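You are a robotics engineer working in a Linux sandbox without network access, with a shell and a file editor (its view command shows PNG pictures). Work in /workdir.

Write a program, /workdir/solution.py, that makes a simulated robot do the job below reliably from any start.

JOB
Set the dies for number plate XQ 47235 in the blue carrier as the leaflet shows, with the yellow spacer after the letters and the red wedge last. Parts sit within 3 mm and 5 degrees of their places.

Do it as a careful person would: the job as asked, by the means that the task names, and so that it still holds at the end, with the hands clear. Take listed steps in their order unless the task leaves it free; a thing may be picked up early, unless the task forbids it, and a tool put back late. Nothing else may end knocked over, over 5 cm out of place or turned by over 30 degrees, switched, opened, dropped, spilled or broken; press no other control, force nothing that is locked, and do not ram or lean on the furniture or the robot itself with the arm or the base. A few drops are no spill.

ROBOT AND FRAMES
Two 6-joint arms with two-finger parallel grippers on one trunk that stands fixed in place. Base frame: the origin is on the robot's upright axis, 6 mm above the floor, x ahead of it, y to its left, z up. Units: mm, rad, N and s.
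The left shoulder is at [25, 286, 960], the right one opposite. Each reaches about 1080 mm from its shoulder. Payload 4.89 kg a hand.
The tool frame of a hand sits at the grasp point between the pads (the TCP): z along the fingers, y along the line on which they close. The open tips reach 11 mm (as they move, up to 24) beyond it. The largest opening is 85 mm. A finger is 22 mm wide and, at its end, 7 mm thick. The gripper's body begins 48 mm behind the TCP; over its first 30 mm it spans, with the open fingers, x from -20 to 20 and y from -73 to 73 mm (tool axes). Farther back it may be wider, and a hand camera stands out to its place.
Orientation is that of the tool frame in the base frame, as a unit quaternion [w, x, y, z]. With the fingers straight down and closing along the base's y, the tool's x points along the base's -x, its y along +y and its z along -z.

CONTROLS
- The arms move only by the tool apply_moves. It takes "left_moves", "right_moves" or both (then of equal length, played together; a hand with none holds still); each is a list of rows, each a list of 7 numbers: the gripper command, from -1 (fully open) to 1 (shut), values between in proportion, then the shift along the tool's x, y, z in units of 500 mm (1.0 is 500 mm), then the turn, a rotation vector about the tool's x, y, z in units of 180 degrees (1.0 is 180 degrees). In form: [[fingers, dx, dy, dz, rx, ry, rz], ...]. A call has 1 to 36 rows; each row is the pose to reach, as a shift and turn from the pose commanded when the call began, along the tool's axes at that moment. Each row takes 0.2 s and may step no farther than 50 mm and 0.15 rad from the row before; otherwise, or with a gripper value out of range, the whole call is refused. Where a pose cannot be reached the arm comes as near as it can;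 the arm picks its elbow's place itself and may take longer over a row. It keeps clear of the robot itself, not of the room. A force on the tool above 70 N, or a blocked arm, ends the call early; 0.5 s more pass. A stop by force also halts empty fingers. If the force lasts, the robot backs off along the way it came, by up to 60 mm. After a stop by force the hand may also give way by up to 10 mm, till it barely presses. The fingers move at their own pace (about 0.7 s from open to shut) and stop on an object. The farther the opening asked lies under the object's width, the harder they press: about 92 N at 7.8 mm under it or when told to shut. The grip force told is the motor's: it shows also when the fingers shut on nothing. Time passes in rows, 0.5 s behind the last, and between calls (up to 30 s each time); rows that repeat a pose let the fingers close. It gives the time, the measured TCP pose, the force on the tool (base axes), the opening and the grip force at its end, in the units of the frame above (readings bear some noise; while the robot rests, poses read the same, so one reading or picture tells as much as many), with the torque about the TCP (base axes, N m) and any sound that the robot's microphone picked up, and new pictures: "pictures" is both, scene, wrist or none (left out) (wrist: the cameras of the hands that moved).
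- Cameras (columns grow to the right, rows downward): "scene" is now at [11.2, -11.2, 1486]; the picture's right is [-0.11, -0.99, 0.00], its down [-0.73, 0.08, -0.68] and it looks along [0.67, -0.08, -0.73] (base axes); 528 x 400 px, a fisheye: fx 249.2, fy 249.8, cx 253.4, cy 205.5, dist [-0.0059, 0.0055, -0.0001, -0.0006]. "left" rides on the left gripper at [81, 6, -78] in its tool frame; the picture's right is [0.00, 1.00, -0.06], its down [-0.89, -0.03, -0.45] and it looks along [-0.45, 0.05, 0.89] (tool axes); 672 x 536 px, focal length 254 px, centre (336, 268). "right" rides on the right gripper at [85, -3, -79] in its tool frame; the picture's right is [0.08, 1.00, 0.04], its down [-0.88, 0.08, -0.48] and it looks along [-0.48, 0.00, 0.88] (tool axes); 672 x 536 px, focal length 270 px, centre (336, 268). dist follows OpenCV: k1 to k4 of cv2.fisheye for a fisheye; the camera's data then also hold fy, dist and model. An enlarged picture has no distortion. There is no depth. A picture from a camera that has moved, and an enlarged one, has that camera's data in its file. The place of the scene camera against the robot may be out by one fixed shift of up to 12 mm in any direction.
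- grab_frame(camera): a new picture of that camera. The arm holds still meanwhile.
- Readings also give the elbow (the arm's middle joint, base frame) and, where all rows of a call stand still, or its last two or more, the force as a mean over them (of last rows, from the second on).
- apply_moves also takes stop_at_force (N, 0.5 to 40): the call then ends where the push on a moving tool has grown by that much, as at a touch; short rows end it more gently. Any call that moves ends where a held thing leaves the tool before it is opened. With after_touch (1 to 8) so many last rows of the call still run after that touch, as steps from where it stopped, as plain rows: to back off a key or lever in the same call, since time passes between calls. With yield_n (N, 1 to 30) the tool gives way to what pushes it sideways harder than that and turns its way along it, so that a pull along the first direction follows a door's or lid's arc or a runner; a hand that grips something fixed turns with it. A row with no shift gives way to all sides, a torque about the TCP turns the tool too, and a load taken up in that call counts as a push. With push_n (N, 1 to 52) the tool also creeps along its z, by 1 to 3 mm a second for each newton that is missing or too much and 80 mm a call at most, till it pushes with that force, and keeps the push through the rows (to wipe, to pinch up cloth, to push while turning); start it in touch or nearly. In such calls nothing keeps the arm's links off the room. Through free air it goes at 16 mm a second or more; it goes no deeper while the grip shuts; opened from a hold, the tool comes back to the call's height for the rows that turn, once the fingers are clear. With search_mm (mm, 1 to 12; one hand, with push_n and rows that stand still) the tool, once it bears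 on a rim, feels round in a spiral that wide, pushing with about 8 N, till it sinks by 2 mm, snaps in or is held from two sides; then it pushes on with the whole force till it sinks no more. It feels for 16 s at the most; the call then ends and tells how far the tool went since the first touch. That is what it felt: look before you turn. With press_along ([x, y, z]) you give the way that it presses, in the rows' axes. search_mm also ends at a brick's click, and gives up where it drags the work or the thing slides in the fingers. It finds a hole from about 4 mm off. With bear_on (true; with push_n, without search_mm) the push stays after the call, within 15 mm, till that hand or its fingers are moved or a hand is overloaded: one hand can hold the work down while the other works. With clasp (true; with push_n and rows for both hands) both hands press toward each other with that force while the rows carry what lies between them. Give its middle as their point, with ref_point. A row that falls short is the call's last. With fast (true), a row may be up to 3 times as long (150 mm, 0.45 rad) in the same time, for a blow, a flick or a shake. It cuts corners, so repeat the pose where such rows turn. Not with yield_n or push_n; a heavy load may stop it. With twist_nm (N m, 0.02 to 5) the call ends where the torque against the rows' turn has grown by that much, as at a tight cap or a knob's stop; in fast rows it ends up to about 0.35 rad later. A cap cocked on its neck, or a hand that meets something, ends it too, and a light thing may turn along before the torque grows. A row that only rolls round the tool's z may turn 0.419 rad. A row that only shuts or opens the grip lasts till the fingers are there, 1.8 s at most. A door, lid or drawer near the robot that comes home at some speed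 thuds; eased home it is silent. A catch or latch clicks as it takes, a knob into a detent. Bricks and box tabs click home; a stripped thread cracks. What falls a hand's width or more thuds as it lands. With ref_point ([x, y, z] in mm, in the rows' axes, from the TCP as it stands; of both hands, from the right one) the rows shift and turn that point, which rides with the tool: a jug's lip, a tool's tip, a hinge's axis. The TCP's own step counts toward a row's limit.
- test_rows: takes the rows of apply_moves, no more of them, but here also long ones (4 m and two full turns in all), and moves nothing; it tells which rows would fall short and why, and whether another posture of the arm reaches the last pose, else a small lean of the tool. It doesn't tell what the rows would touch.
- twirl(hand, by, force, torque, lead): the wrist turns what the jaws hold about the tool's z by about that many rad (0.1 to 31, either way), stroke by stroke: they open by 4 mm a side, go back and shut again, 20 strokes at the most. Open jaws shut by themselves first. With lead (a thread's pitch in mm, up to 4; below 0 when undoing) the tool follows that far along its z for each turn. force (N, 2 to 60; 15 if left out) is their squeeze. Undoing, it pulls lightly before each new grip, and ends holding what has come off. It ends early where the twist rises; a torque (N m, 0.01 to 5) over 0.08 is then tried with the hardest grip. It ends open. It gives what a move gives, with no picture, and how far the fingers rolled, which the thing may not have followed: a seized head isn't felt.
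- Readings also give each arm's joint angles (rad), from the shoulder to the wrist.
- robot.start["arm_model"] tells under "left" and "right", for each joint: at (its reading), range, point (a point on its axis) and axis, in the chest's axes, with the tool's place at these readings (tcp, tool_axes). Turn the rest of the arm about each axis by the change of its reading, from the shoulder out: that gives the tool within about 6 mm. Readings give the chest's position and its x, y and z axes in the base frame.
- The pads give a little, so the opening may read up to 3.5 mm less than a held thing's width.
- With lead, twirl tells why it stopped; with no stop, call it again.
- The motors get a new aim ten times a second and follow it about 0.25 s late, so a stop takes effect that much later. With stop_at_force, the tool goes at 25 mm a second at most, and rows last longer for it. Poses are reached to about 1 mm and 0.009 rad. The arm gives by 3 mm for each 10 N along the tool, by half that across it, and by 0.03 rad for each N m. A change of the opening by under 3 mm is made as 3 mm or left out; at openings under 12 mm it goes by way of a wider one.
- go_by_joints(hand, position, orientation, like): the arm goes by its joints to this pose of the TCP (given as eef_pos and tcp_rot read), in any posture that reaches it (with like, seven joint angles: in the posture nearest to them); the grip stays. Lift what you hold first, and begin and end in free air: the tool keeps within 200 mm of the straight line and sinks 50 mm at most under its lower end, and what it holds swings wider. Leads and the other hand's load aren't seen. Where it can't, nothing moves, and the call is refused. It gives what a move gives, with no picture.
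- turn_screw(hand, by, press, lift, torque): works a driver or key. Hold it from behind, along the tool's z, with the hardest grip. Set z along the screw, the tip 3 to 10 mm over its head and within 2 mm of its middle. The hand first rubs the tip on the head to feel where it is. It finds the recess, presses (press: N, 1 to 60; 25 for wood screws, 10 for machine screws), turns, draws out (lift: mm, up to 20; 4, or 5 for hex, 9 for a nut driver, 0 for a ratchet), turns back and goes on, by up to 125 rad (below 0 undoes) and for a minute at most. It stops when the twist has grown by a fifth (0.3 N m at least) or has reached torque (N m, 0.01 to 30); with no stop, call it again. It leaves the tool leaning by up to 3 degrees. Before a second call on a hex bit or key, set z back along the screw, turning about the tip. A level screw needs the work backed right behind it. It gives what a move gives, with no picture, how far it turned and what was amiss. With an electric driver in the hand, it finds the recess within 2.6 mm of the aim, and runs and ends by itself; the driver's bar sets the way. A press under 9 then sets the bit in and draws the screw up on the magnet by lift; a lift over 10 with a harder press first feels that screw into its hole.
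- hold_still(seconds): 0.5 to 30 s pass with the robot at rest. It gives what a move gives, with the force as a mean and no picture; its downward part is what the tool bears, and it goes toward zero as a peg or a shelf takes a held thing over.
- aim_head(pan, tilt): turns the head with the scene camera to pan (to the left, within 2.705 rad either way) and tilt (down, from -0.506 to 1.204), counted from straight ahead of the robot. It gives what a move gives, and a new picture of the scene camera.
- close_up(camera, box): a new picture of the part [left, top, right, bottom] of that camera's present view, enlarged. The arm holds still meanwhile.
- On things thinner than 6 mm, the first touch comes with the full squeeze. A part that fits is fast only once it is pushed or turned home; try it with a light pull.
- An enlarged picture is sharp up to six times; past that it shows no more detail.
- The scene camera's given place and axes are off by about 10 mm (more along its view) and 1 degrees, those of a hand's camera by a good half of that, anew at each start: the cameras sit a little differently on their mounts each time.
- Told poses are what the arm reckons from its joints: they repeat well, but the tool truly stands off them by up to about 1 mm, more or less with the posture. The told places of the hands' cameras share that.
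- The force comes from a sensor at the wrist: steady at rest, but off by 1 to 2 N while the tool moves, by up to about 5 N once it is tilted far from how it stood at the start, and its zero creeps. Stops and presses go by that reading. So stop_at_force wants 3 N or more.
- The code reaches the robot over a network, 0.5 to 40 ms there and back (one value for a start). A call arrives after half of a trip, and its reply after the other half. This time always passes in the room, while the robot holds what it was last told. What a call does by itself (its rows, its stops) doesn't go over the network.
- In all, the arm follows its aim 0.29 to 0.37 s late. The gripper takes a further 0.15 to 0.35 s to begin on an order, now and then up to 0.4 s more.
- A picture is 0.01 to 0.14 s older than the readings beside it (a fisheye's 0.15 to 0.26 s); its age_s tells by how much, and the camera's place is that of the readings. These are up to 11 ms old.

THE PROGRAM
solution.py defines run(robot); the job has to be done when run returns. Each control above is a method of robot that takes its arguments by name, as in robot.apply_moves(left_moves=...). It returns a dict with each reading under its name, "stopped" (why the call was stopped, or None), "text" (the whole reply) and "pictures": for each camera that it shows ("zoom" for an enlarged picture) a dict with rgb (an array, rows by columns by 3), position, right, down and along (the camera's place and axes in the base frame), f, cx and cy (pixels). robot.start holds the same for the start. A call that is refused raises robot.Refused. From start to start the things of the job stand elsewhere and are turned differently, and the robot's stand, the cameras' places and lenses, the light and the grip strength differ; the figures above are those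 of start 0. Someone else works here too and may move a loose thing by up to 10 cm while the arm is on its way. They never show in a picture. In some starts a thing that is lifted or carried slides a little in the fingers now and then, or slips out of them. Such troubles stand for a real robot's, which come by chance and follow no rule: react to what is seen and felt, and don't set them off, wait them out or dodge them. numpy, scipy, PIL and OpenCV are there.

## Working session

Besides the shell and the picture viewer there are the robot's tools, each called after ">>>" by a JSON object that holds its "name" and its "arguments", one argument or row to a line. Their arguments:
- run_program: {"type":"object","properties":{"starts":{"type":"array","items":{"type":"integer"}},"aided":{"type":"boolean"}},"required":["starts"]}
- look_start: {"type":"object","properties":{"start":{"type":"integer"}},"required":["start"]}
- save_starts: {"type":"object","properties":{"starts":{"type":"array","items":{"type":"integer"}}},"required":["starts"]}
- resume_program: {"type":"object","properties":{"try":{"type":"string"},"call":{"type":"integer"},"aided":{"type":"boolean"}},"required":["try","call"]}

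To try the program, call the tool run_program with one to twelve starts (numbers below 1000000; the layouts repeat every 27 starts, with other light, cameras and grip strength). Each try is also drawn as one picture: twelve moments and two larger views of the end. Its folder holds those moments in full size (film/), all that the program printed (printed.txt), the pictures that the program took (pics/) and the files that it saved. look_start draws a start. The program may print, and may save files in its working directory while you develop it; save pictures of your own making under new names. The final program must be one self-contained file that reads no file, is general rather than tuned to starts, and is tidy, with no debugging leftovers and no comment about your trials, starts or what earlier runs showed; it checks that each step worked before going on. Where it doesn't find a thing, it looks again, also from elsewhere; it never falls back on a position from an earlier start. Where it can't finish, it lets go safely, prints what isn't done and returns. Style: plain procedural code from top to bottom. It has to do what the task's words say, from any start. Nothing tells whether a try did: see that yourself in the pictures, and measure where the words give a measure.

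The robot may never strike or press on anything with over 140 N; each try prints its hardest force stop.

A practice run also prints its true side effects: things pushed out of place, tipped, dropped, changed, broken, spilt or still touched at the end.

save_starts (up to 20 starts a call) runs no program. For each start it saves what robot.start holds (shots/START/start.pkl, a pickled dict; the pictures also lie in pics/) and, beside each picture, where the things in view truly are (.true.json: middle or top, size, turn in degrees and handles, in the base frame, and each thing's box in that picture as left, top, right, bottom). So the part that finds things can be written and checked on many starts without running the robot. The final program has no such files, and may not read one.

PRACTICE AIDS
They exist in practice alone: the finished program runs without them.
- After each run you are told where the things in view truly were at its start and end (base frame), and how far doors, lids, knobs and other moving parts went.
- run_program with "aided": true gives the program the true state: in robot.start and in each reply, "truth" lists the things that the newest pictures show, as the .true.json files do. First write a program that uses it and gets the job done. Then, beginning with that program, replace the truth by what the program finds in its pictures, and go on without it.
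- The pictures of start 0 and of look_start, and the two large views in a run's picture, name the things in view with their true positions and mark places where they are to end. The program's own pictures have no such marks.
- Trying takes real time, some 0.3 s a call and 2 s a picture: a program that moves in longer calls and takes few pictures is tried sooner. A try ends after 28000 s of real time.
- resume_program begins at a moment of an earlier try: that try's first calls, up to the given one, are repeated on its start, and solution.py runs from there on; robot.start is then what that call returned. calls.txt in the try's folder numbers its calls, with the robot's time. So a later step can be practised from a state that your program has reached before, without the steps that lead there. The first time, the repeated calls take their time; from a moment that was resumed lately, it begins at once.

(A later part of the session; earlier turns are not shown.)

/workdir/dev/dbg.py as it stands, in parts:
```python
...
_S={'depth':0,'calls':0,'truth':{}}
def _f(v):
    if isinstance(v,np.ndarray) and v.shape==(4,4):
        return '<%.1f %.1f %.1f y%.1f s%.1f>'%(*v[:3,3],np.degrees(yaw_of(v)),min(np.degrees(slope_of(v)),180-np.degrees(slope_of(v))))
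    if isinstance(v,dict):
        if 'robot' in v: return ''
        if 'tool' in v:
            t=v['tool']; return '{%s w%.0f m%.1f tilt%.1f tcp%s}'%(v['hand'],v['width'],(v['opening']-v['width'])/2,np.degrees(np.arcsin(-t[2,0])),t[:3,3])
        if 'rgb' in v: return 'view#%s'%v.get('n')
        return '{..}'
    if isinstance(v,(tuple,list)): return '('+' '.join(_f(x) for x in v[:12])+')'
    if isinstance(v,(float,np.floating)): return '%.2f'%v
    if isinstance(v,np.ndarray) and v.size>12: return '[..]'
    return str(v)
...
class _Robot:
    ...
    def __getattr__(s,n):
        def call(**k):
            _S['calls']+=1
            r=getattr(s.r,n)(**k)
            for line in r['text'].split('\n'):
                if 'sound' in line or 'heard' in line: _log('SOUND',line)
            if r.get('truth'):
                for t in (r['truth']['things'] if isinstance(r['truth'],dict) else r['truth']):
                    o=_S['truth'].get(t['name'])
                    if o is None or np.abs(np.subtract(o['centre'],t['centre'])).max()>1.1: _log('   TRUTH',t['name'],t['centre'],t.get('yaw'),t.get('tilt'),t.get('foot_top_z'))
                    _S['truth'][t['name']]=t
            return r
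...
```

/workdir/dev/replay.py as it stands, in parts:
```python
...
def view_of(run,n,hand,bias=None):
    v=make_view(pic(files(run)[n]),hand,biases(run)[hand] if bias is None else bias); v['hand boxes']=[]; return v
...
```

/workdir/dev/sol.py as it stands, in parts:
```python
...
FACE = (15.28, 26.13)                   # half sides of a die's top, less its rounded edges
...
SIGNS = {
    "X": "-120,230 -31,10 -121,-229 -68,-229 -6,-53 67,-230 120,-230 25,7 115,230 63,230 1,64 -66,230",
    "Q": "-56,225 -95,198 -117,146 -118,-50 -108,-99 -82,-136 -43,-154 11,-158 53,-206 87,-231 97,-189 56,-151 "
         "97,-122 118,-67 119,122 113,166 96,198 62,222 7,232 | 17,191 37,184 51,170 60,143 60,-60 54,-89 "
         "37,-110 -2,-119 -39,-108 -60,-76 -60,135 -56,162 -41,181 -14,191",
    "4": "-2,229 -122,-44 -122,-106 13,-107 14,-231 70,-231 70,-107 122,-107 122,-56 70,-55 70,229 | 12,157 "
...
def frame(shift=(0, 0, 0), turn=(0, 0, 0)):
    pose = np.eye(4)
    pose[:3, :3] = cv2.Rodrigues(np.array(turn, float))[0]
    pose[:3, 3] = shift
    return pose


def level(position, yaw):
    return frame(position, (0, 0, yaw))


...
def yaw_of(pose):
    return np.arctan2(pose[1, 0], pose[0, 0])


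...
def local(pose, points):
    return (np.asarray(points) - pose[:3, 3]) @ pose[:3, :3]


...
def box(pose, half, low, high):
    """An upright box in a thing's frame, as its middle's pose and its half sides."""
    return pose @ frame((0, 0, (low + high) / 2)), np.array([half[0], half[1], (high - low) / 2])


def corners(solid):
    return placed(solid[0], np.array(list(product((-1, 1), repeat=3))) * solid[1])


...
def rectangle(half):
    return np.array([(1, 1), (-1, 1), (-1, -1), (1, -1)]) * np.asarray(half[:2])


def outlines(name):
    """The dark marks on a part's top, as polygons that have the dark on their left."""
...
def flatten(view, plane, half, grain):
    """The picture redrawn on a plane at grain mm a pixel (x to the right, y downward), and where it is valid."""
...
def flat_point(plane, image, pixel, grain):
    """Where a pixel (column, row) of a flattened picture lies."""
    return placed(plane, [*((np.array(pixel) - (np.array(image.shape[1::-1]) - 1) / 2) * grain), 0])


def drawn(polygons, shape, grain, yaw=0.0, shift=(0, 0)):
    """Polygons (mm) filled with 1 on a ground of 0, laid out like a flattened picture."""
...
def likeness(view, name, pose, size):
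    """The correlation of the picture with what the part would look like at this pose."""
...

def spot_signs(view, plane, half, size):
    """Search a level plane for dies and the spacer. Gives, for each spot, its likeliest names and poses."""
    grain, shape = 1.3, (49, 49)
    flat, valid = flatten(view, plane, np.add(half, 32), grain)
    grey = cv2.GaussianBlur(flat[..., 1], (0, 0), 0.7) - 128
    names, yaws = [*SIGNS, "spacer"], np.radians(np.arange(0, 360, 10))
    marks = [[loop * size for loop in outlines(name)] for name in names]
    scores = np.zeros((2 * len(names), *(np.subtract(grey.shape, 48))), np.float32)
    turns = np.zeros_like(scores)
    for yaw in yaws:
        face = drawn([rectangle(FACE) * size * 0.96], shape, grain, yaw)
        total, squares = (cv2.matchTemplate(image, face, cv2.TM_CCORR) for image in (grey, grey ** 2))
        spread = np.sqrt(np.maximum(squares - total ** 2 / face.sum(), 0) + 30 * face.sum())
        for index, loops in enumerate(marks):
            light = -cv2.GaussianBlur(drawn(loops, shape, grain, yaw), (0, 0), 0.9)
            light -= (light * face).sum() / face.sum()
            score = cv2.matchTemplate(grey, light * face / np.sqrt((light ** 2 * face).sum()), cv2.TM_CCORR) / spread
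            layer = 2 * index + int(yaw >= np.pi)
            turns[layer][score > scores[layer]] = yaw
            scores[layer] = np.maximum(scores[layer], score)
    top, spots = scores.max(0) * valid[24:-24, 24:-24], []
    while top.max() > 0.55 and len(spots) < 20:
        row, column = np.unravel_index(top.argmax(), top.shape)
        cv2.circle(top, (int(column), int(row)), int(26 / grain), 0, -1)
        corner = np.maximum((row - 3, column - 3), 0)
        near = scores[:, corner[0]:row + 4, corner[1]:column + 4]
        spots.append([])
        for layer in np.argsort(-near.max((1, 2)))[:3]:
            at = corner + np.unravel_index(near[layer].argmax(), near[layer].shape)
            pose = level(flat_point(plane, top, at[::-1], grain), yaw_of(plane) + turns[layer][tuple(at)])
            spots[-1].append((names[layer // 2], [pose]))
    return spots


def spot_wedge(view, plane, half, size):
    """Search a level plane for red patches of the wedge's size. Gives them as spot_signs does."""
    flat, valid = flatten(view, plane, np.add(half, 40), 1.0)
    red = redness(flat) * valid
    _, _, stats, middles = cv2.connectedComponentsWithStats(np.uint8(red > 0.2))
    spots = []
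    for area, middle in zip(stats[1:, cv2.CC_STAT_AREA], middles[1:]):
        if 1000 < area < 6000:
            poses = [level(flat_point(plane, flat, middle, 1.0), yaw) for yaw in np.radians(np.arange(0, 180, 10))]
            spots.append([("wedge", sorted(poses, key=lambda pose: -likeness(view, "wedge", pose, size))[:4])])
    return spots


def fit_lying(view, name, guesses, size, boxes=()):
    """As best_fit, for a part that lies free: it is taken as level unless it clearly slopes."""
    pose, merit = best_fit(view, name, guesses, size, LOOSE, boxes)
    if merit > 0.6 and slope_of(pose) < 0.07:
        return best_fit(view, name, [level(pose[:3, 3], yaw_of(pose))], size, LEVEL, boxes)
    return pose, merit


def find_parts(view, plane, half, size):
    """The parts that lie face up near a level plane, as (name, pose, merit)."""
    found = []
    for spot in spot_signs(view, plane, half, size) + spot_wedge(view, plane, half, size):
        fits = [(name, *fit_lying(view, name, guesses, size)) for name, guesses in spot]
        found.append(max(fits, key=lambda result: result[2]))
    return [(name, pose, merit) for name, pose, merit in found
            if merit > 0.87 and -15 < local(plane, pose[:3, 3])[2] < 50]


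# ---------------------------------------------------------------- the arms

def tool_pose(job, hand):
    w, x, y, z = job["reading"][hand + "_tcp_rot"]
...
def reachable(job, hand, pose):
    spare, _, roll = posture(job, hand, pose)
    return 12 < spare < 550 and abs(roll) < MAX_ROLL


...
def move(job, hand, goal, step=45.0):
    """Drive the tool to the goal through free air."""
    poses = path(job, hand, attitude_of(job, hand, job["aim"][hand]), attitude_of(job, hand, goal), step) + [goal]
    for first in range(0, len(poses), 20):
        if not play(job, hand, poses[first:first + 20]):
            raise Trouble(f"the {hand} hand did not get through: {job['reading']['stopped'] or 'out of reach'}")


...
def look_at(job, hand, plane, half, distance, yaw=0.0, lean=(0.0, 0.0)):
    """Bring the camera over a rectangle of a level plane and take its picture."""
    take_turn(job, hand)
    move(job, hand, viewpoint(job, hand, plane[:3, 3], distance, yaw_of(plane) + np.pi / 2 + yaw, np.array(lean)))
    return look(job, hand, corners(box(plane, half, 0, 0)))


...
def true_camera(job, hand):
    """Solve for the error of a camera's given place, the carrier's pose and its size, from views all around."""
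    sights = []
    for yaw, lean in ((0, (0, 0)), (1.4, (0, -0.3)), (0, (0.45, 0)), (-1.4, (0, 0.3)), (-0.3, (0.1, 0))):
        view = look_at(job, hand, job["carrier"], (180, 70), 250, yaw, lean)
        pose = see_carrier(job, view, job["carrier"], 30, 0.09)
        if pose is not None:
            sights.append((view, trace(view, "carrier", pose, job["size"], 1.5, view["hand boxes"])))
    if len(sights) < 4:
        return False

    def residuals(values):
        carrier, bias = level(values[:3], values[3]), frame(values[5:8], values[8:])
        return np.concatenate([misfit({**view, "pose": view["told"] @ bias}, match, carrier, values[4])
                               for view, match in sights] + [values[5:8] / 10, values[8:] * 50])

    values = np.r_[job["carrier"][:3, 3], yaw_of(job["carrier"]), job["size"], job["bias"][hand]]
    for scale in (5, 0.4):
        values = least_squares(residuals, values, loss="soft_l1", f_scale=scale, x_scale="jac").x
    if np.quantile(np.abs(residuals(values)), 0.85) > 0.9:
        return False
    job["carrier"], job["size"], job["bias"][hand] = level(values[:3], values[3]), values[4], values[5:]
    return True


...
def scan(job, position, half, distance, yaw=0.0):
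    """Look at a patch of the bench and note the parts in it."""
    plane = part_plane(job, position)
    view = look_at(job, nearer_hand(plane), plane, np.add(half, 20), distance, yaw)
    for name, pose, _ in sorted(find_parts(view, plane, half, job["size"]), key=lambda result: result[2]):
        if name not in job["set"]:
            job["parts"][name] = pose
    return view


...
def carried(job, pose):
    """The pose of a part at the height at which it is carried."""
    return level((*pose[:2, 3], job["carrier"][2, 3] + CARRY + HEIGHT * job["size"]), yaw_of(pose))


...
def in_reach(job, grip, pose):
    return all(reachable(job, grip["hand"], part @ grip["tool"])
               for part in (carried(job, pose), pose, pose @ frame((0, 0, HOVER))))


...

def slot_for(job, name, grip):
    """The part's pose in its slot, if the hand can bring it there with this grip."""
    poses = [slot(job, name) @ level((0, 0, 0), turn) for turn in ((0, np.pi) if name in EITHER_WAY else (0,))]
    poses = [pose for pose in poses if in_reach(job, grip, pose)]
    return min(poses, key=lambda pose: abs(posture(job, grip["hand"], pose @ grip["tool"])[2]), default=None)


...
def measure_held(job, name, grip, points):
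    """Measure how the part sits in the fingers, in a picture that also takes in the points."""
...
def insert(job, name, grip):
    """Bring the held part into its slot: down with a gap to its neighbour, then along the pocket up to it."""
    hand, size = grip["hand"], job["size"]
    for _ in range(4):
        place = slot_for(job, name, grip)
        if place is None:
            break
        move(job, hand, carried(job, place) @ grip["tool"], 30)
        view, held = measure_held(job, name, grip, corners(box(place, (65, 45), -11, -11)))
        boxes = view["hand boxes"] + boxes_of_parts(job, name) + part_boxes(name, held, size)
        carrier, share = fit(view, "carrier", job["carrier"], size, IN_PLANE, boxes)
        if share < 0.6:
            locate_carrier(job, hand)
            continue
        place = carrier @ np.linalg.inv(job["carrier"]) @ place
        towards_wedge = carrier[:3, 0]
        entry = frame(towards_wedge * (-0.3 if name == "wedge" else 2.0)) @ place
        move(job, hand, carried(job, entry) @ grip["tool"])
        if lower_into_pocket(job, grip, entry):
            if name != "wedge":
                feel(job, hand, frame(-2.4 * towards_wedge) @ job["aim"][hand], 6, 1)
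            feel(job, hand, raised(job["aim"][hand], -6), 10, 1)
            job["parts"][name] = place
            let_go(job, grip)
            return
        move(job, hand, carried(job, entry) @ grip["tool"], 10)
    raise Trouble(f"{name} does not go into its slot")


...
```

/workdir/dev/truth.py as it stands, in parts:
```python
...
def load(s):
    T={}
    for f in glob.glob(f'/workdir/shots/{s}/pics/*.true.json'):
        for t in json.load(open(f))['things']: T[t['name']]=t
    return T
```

```bash
cd /workdir; python3 - <<'E'
p=open('dev/p2.py').read()
a=p.index('def spot_signs(');b=p.index('def spot_wedge(')
p=p[:a]+'''def spot_signs(view, plane, half, size):
    """Search a level plane for dies and the spacer. Gives the likeliest places of each, as (name, guesses)."""
    grain, shape = 1.3, (49, 49)
    flat, valid = flatten(view, plane, np.add(half, 32), grain)
    grey = cv2.GaussianBlur(flat[..., 1], (0, 0), 0.7) - 128
    marks = {name: [loop * size for loop in outlines(name)] for name in (*SIGNS, "spacer")}
    scores, turns = ({name: np.zeros(np.subtract(grey.shape, 48), np.float32) for name in marks} for _ in range(2))
    for yaw in np.radians(np.arange(0, 360, 8)):
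        face = drawn([rectangle(FACE) * size * 0.92], shape, grain, yaw)
        total, squares = (cv2.matchTemplate(image, face, cv2.TM_CCORR) for image in (grey, grey ** 2))
        spread = np.sqrt(np.maximum(squares - total ** 2 / face.sum(), 0) + 30 * face.sum())
        for name, loops in marks.items():
            light = -cv2.GaussianBlur(drawn(loops, shape, grain, yaw), (0, 0), 0.9)
            light -= (light * face).sum() / face.sum()
            score = cv2.matchTemplate(grey, light * face / np.sqrt((light ** 2 * face).sum()), cv2.TM_CCORR) / spread
            turns[name][score > scores[name]] = yaw
            scores[name] = np.maximum(scores[name], score * valid[24:-24, 24:-24])
    spots = []
    for name, _ in product(marks, range(3)):
        _, score, _, pixel = cv2.minMaxLoc(scores[name])
        cv2.circle(scores[name], pixel, int(20 / grain), 0, -1)
        if score > 0.45:
            yaw = yaw_of(plane) + turns[name][pixel[::-1]]
            spots.append((name, [level(flat_point(plane, scores[name], pixel, grain), yaw)]))
    return spots


'''+p[b:]
p=p.replace('''spots.append([("wedge", sorted(poses, key=lambda pose: -likeness(view, "wedge", pose, size))[:4])])''','''spots.append(("wedge", sorted(poses, key=lambda pose: -likeness(view, "wedge", pose, size))[:4]))''')
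a=p.index('def find_parts(')
p=p[:a]+'''def find_parts(view, plane, half, size):
    """The parts that lie face up near a level plane, by name. Of two readings of one spot the better counts."""
    spots = spot_signs(view, plane, half, size) + spot_wedge(view, plane, half, size)
    fits = [(name, *fit_lying(view, name, guesses, size)) for name, guesses in spots]
    found = {}
    for name, pose, merit in sorted(fits, key=lambda result: -result[2]):
        alone = all(np.linalg.norm(other[:2, 3] - pose[:2, 3]) > 18 for other in found.values())
        if merit > 0.87 and alone and -15 < local(plane, pose[:3, 3])[2] < 50:
            found.setdefault(name, pose)
    return found


'''
open('dev/p2.py','w').write(p)
p=open('dev/p3.py').read()
p=p.replace('''    for name, pose, _ in sorted(find_parts(view, plane, half, job["size"]), key=lambda result: result[2]):''','''    for name, pose in find_parts(view, plane, half, job["size"]).items():''')
p=p.replace('''    for yaw, lean in ((0, (0, 0)), (1.4, (0, -0.3)), (0, (0.45, 0)), (-1.4, (0, 0.3)), (-0.3, (0.1, 0))):
        view = look_at(job, hand, job["carrier"], (180, 70), 250, yaw, lean)
''','''    for aside, distance, yaw, lean in ((0, 380, 0, (0, 0)), (0, 210, 1.5, (0, -0.55)), (-100, 170, 0, (0, 0)),
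                                       (0, 210, 0, (0.55, 0)), (100, 170, 0, (0, 0)), (0, 210, -1.5, (0, 0.55))):
        view = look_at(job, hand, job["carrier"] @ frame((aside, 0, 0)), (180, 60), distance, yaw, lean)
''')
p=p.replace("if len(sights) < 4:","if len(sights) < 6:")
open('dev/p3.py','w').write(p)

p=open('dev/p4.py').read()
p=p.replace('''def slot_for(job, name, grip):''','''def sighting(job, grip, place):
    """Where the tool holds a part so that its camera sees the slot in front of the part."""
    tool = carried(job, place) @ grip["tool"]
    return frame(-32 * np.sign(tool[:3, 0] @ place[:3, 0]) * place[:3, 0]) @ tool


def slot_for(job, name, grip):''')
p=p.replace('''    poses = [pose for pose in poses if in_reach(job, grip, pose)]
''','''    poses = [pose for pose in poses
             if in_reach(job, grip, pose) and reachable(job, grip["hand"], sighting(job, grip, pose))]
''')
open('dev/p4.py','w').write(p)
p=open('dev/p5.py').read()
p=p.replace('''        move(job, hand, carried(job, place) @ grip["tool"], 30)
        view, held = measure_held(job, name, grip, corners(box(place, (65, 45), -11, -11)))''','''        move(job, hand, sighting(job, grip, place), 30)
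        view, held = measure_held(job, name, grip, corners(box(place, (55, 45), -11, -11)))''')
open('dev/p5.py','w').write(p)
p=open('dev/dbg.py').read()
p=p.replace("            _S['calls']+=1\n","            _S['calls']+=1\n            if _S['calls']>_LIMIT: raise RuntimeError('call limit')\n").replace("_S={","_LIMIT=330\n_S={")
p=p.replace("        return '{..}'","        return ' '.join(k+_f(x) for k,x in v.items())")
open('dev/dbg.py','w').write(p)
E
cat > /tmp/a.py <<'E'
from replay import *
import time
x=np.load('/workdir/dev/x0.npy');d=x[12:18].copy(); d[3:]/=200
for n,c in ((28,(812.5,-59.8,757)),(26,(841,-328,757))):
    v=view_of(8,n,'right',d); pl=level(c,np.radians(-83.9)); t=time.time()
    print({a:b[:3,3] for a,b in find_parts(v,pl,(150,185),1.0).items()},time.time()-t)
    print({a:b[:3,3] for a,b in find_parts(view_of(8,n,'right'),pl,(150,185),1.047).items()})
E
python3 dev/build.py 12345 dev/sol.py; PYTHONPATH=$PYTHONPATH:dev python3 /tmp/a.py; timeout 400 python3 dev/t3.py 1 3 15 16 18;  python3 dev/build.py 12345 solution.py dev/dbg.py; sed -i 's/_LIMIT=330/_LIMIT=100/' solution.py
```

```text
{'8': array([ 826.48, -144.55,  758.41]), 'spacer': array([ 914.11, -149.75,  759.23]), '5': array([880.05,  32.08, 758.29]), 'X': array([ 712.6 , -173.96,  758.88])} 1.5905983448028564
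{'8': array([ 828.79, -147.35,  750.15]), 'spacer': array([ 920.57, -153.38,  751.1 ]), '5': array([886.01,  37.2 , 750.74]), 'X': array([ 709.44, -177.47,  749.86])}
{'2': array([ 721.96, -382.47,  754.23]), '3': array([ 899.55, -250.95,  759.17]), 'wedge': array([ 870.21, -370.94,  756.47])} 1.4876883029937744
{'2': array([ 717.59, -383.28,  744.96]), '3': array([ 904.23, -246.79,  751.64]), 'wedge': array([ 872.85, -372.15,  748.  ])}
1 [ 875. -153.  756.] 3.4s
   Q:l w53 m6 tilt-0 r-1.9 from[-290.   -4.   -2.] RELAY[-90. -82.] r w53 m6 tilt-0 r-0.3
   spacer:l w53 m6 tilt-30 r8.0 from[-196.  110.   -2.] RELAY[-70. -82.] r w53 m6 tilt-0 r-0.3
   5:l w53 m6 tilt-40 r3.0 from[-288.  125.   -2.] RELAY[ 90. -82.] r w53 m6 tilt-0 r-0.3
   X:r w53 m6 tilt-8 r0.7 | 4:r w53 m6 tilt-0 r-0.3 | 7:r w53 m6 tilt-8 r0.7 | 2:r w53 m6 tilt-0 r-0.3 | 3:r w53 m6 tilt-0 r-0.3 | wedge:r w53 m6 tilt-0 r-0.3
3 [864. 158. 758.] 3.3s
   Q:r w55 m4 tilt-50 r7.4 from[223. 141.  -2.] RELAY[-100.  -92.] l w55 m6 tilt-0 r-0.2
   spacer:r w55 m6 tilt-0 r-1.9 from[293.   3.  -2.] RELAY[ 20. -92.] l w55 m6 tilt-0 r-0.2
   wedge:l w55 m6 tilt-40 r3.0 from[132. 115.  -2.] RELAY[200. -52.] l w55 m6 tilt8 r0.7
   X:l w55 m6 tilt-0 r-0.2 | 4:l w55 m6 tilt-0 r-0.2 | 7:l w55 m6 tilt-22 r2.5 | 2:l w55 m6 tilt-0 r-0.2 | 3:l w55 m6 tilt-0 r-0.2 | 5:l w55 m6 tilt-0 r-0.2
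15 [847.  60. 774.] 1.1s
   Q:r w52 m6 tilt-20 r0.5 from[ 83. 102.  -2.] RELAY[-94. -78.] l w52 m6 tilt-0 r-0.4
   X:l w52 m6 tilt-0 r-0.4 | spacer:r w52 m6 tilt-22 r2.3 | 4:l w52 m6 tilt-0 r-0.4 | 7:r w52 m6 tilt-8 r0.6 | 2:r w52 m6 tilt-8 r0.6 | 3:l w52 m6 tilt8 r0.6 | 5:r w52 m6 tilt-0 r-0.4 | wedge:l w52 m6 tilt-15 r1.5
16 [848. -54. 768.] 5.8s
   7:r w32 m6 tilt-0 r-1.9 from[327. -84.  -2.] RELAY[186. -81.] r w54 m6 tilt-0 r-0.3
   3:l w54 m6 tilt-0 r-1.9 from[-356.   48.   -2.] RELAY[ 66. -80.] r w54 m6 tilt-0 r-0.3
   5:l w54 m6 tilt-0 r-1.9 from[-268.   97.   -2.] RELAY[ 66. -80.] r w54 m6 tilt-0 r-0.3
   wedge:l w32 m6 tilt-30 r1.7 from[-69. 111.  -2.] RELAY[186. -81.] r w54 m6 tilt-0 r-0.3
   X:r w54 m6 tilt-8 r0.7 | Q:l w54 m6 tilt-0 r-0.3 | spacer:r w54 m6 tilt-0 r-0.3 | 4:r w54 m6 tilt-0 r-0.3 | 2:r w54 m6 tilt-0 r-0.3
18 [820. 106. 756.] 2.6s
   X:r w54 m7 tilt-0 r-1.9 from[306.  -7.  -2.] RELAY[-74. -78.] l w54 m7 tilt-0 r-0.3
   Q:r w54 m7 tilt-0 r-1.9 from[339. 109.  -2.] RELAY[-74. -78.] l w54 m7 tilt-0 r-0.3
   spacer:r w54 m7 tilt-22 r2.4 | 4:l w54 m7 tilt-0 r-0.3 | 7:l w54 m7 tilt-0 r-0.3 | 2:l w54 m7 tilt-15 r1.6 | 3:l w54 m7 tilt8 r0.7 | 5:r w54 m7 tilt-0 r-0.3 | wedge:l w54 m7 tilt-0 r-0.3
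```

>>> {"name": "run_program", "arguments": {
  "starts": [0],
  "aided": true
}}

```text
start 0: the program ran to its end; ended at 200 s after 100 calls; force stops 0; side effects: die spacer is still touched; picture: runs/009_start0/film.png
truly, at the start (base frame, mm): letter x die middle [713.0, -174.0, 750.0], turned -95.0 degrees; letter q die middle [864.0, 136.0, 750.0], turned 142.0 degrees; seal spacer middle [916.0, -150.0, 748.0], turned 158.0 degrees; figure four die middle [846.0, 378.0, 750.0], turned -141.0 degrees; figure seven die middle [743.0, 382.0, 750.0], turned 44.0 degrees; figure two die middle [722.0, -382.0, 745.0], turned -68.0 degrees; figure three die middle [900.0, -250.0, 750.0], turned 111.0 degrees; figure five die middle [881.0, 33.0, 750.0], turned -114.0 degrees; locking wedge middle [871.0, -371.0, 751.0], turned -131.0 degrees; letter k die middle [695.0, 283.0, 750.0], turned -83.0 degrees; die carrier middle [764.0, 70.0, 749.0], turned -83.0 degrees; figure one die middle [777.0, 293.0, 750.0], turned -83.0 degrees; die pan middle [793.0, 73.0, 741.0], turned -83.0 degrees
truly, at the end (base frame, mm): letter x die middle [750.0, 195.0, 763.0], turned -83.0 degrees; letter q die middle [753.0, 163.0, 763.0], turned -84.0 degrees; seal spacer middle [673.0, 154.0, 748.0], turned 6.0 degrees; figure seven die middle [743.0, 382.0, 750.0], turned 44.0 degrees; figure two die middle [722.0, -382.0, 745.0], turned -68.0 degrees; figure three die middle [900.0, -250.0, 750.0], turned 111.0 degrees; figure five die middle [881.0, 33.0, 750.0], turned -114.0 degrees; locking wedge middle [871.0, -371.0, 751.0], turned -131.0 degrees; die carrier middle [764.0, 70.0, 749.0], turned -83.0 degrees; letter k die middle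 [695.0, 283.0, 750.0], turned -83.0 degrees; die pan middle [793.0, 73.0, 741.0], turned -83.0 degrees; figure one die middle [777.0, 293.0, 750.0], turned -83.0 degrees; figure eight die middle [827.0, -144.0, 750.0], turned -83.0 degrees; die leaflet middle [1097.0, -3.0, 867.0], turned -87.0 degrees
er [673.0, 154.0, 792.0] 6.0 0 [783.0, 801.0]
 88      TRUTH seal spacer [673.0, 153.0, 748.0] 6.0 0 [739.0, 757.0]
 88  feel  right <672.4 154.0 753.4 y6.5 s0.0> -> 15.76 at <673.1 153.6 769.1 y6.3 s0.2> F[0.3, 1.2, 0.4] w52.8/74 stopped in row 21 (right hand): the force on the tool changed by as much as was asked; the
 89  set_fingers  right 61.22 -> None at <673.1 153.6 769.2 y6.3 s0.2> F[-0.2, 0.8, -0.2] w61.2/0 
 90  search_part  spacer [672.2 153.9 757.5]
 95   find_parts view#95 <672.2 153.9 757.5 y-83.5 s0.0> (130 130) -> X<752.1 195.0 765.9 y-83.5 s2.3> Q<755.8 163.3 765.7 y-83.5 s2.2> 1<780.4 294.5 752.6 y-83.7 s2.8> K<696.7 285.0 752.5 y-83.9 s2.4> spacer<673.8 153.2 755.9 y6.2 s1.2> 
 95 plan  spacer -> ({left w53 m6.5 tilt-0.0 tcp[ 0.   0.  11.1]} None) 
 95 examine  spacer {left w53 m6.5 tilt-0.0 tcp[ 0.   0.  11.1]}
 97  best_fit -> (<674.1 153.4 755.9 y6.3 s0.1> 0.98) spacer view#97 moved [ 0.3  0.2 -0. ]
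 97  best_fit -> (<674.1 153.4 755.9 y6.2 s0.1> 0.98) spacer view#97 moved [ 0.  0. -0.]
 97 = -> True 
 97 pick  spacer {left w53 m6.5 tilt-0.0 tcp[ 0.   0.  11.1]}
 99  feel  left <674.1 153.4 766.9 y-173.8 s0.1> -> 0.15 at <674.2 153.5 767.4 y-173.8 s0.3> F[0.3, 0.1, 1.0] w66.5/0 
100  set_fingers  left 43.22 -> None at <674.3 153.5 767.6 y-173.8 s0.3> F[-0.2, -1.5, 4.4] w52.8/90 
Traceback (most recent call last):
  File "solution.py", line 1121, in run
    try: _run(_Robot(robot))
         ~~~~^^^^^^^^^^^^^^^
  File "solution.py", line 1037, in run
    advance(job, name)
    ~~~~~~~^^^^^^^^^^^
  File "solution.py", line 1016, in advance
    pick(job, name, grip)
    ~~~~^^^^^^^^^^^^^^^^^
  File "solution.py", line 1078, in w
    try: r=fn(*a,**k)
           ~~^^^^^^^^
  File "solution.py", line 859, in pick
    move(job, hand, pose @ frame((0, 0, 12)) @ grip["tool"], 6)
    ~~~~^^^^^^^^^^^^^^^^^^^^^^^^^^^^^^^^^^^^^^^^^^^^^^^^^^^^^^^
  File "solution.py", line 499, in move
    if not play(job, hand, poses[first:first + 20]):
           ~~~~^^^^^^^^^^^^^^^^^^^^^^^^^^^^^^^^^^^^
  File "solution.py", line 1090, in play
    r=_play(job,hand,poses,**o)
  File "solution.py", line 486, in play
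    job["reading"] = job["robot"].apply_moves(**{hand + "_moves": rows}, **options)
                     ~~~~~~~~~~~~~~~~~~~~~~~~^^^^^^^^^^^^^^^^^^^^^^^^^^^^^^^^^^^^^^
  File "solution.py", line 1108, in call
    if _S['calls']>_LIMIT: raise RuntimeError('call limit')
                           ^^^^^^^^^^^^^^^^^^^^^^^^^^^^^^^^
RuntimeError: call limit
```

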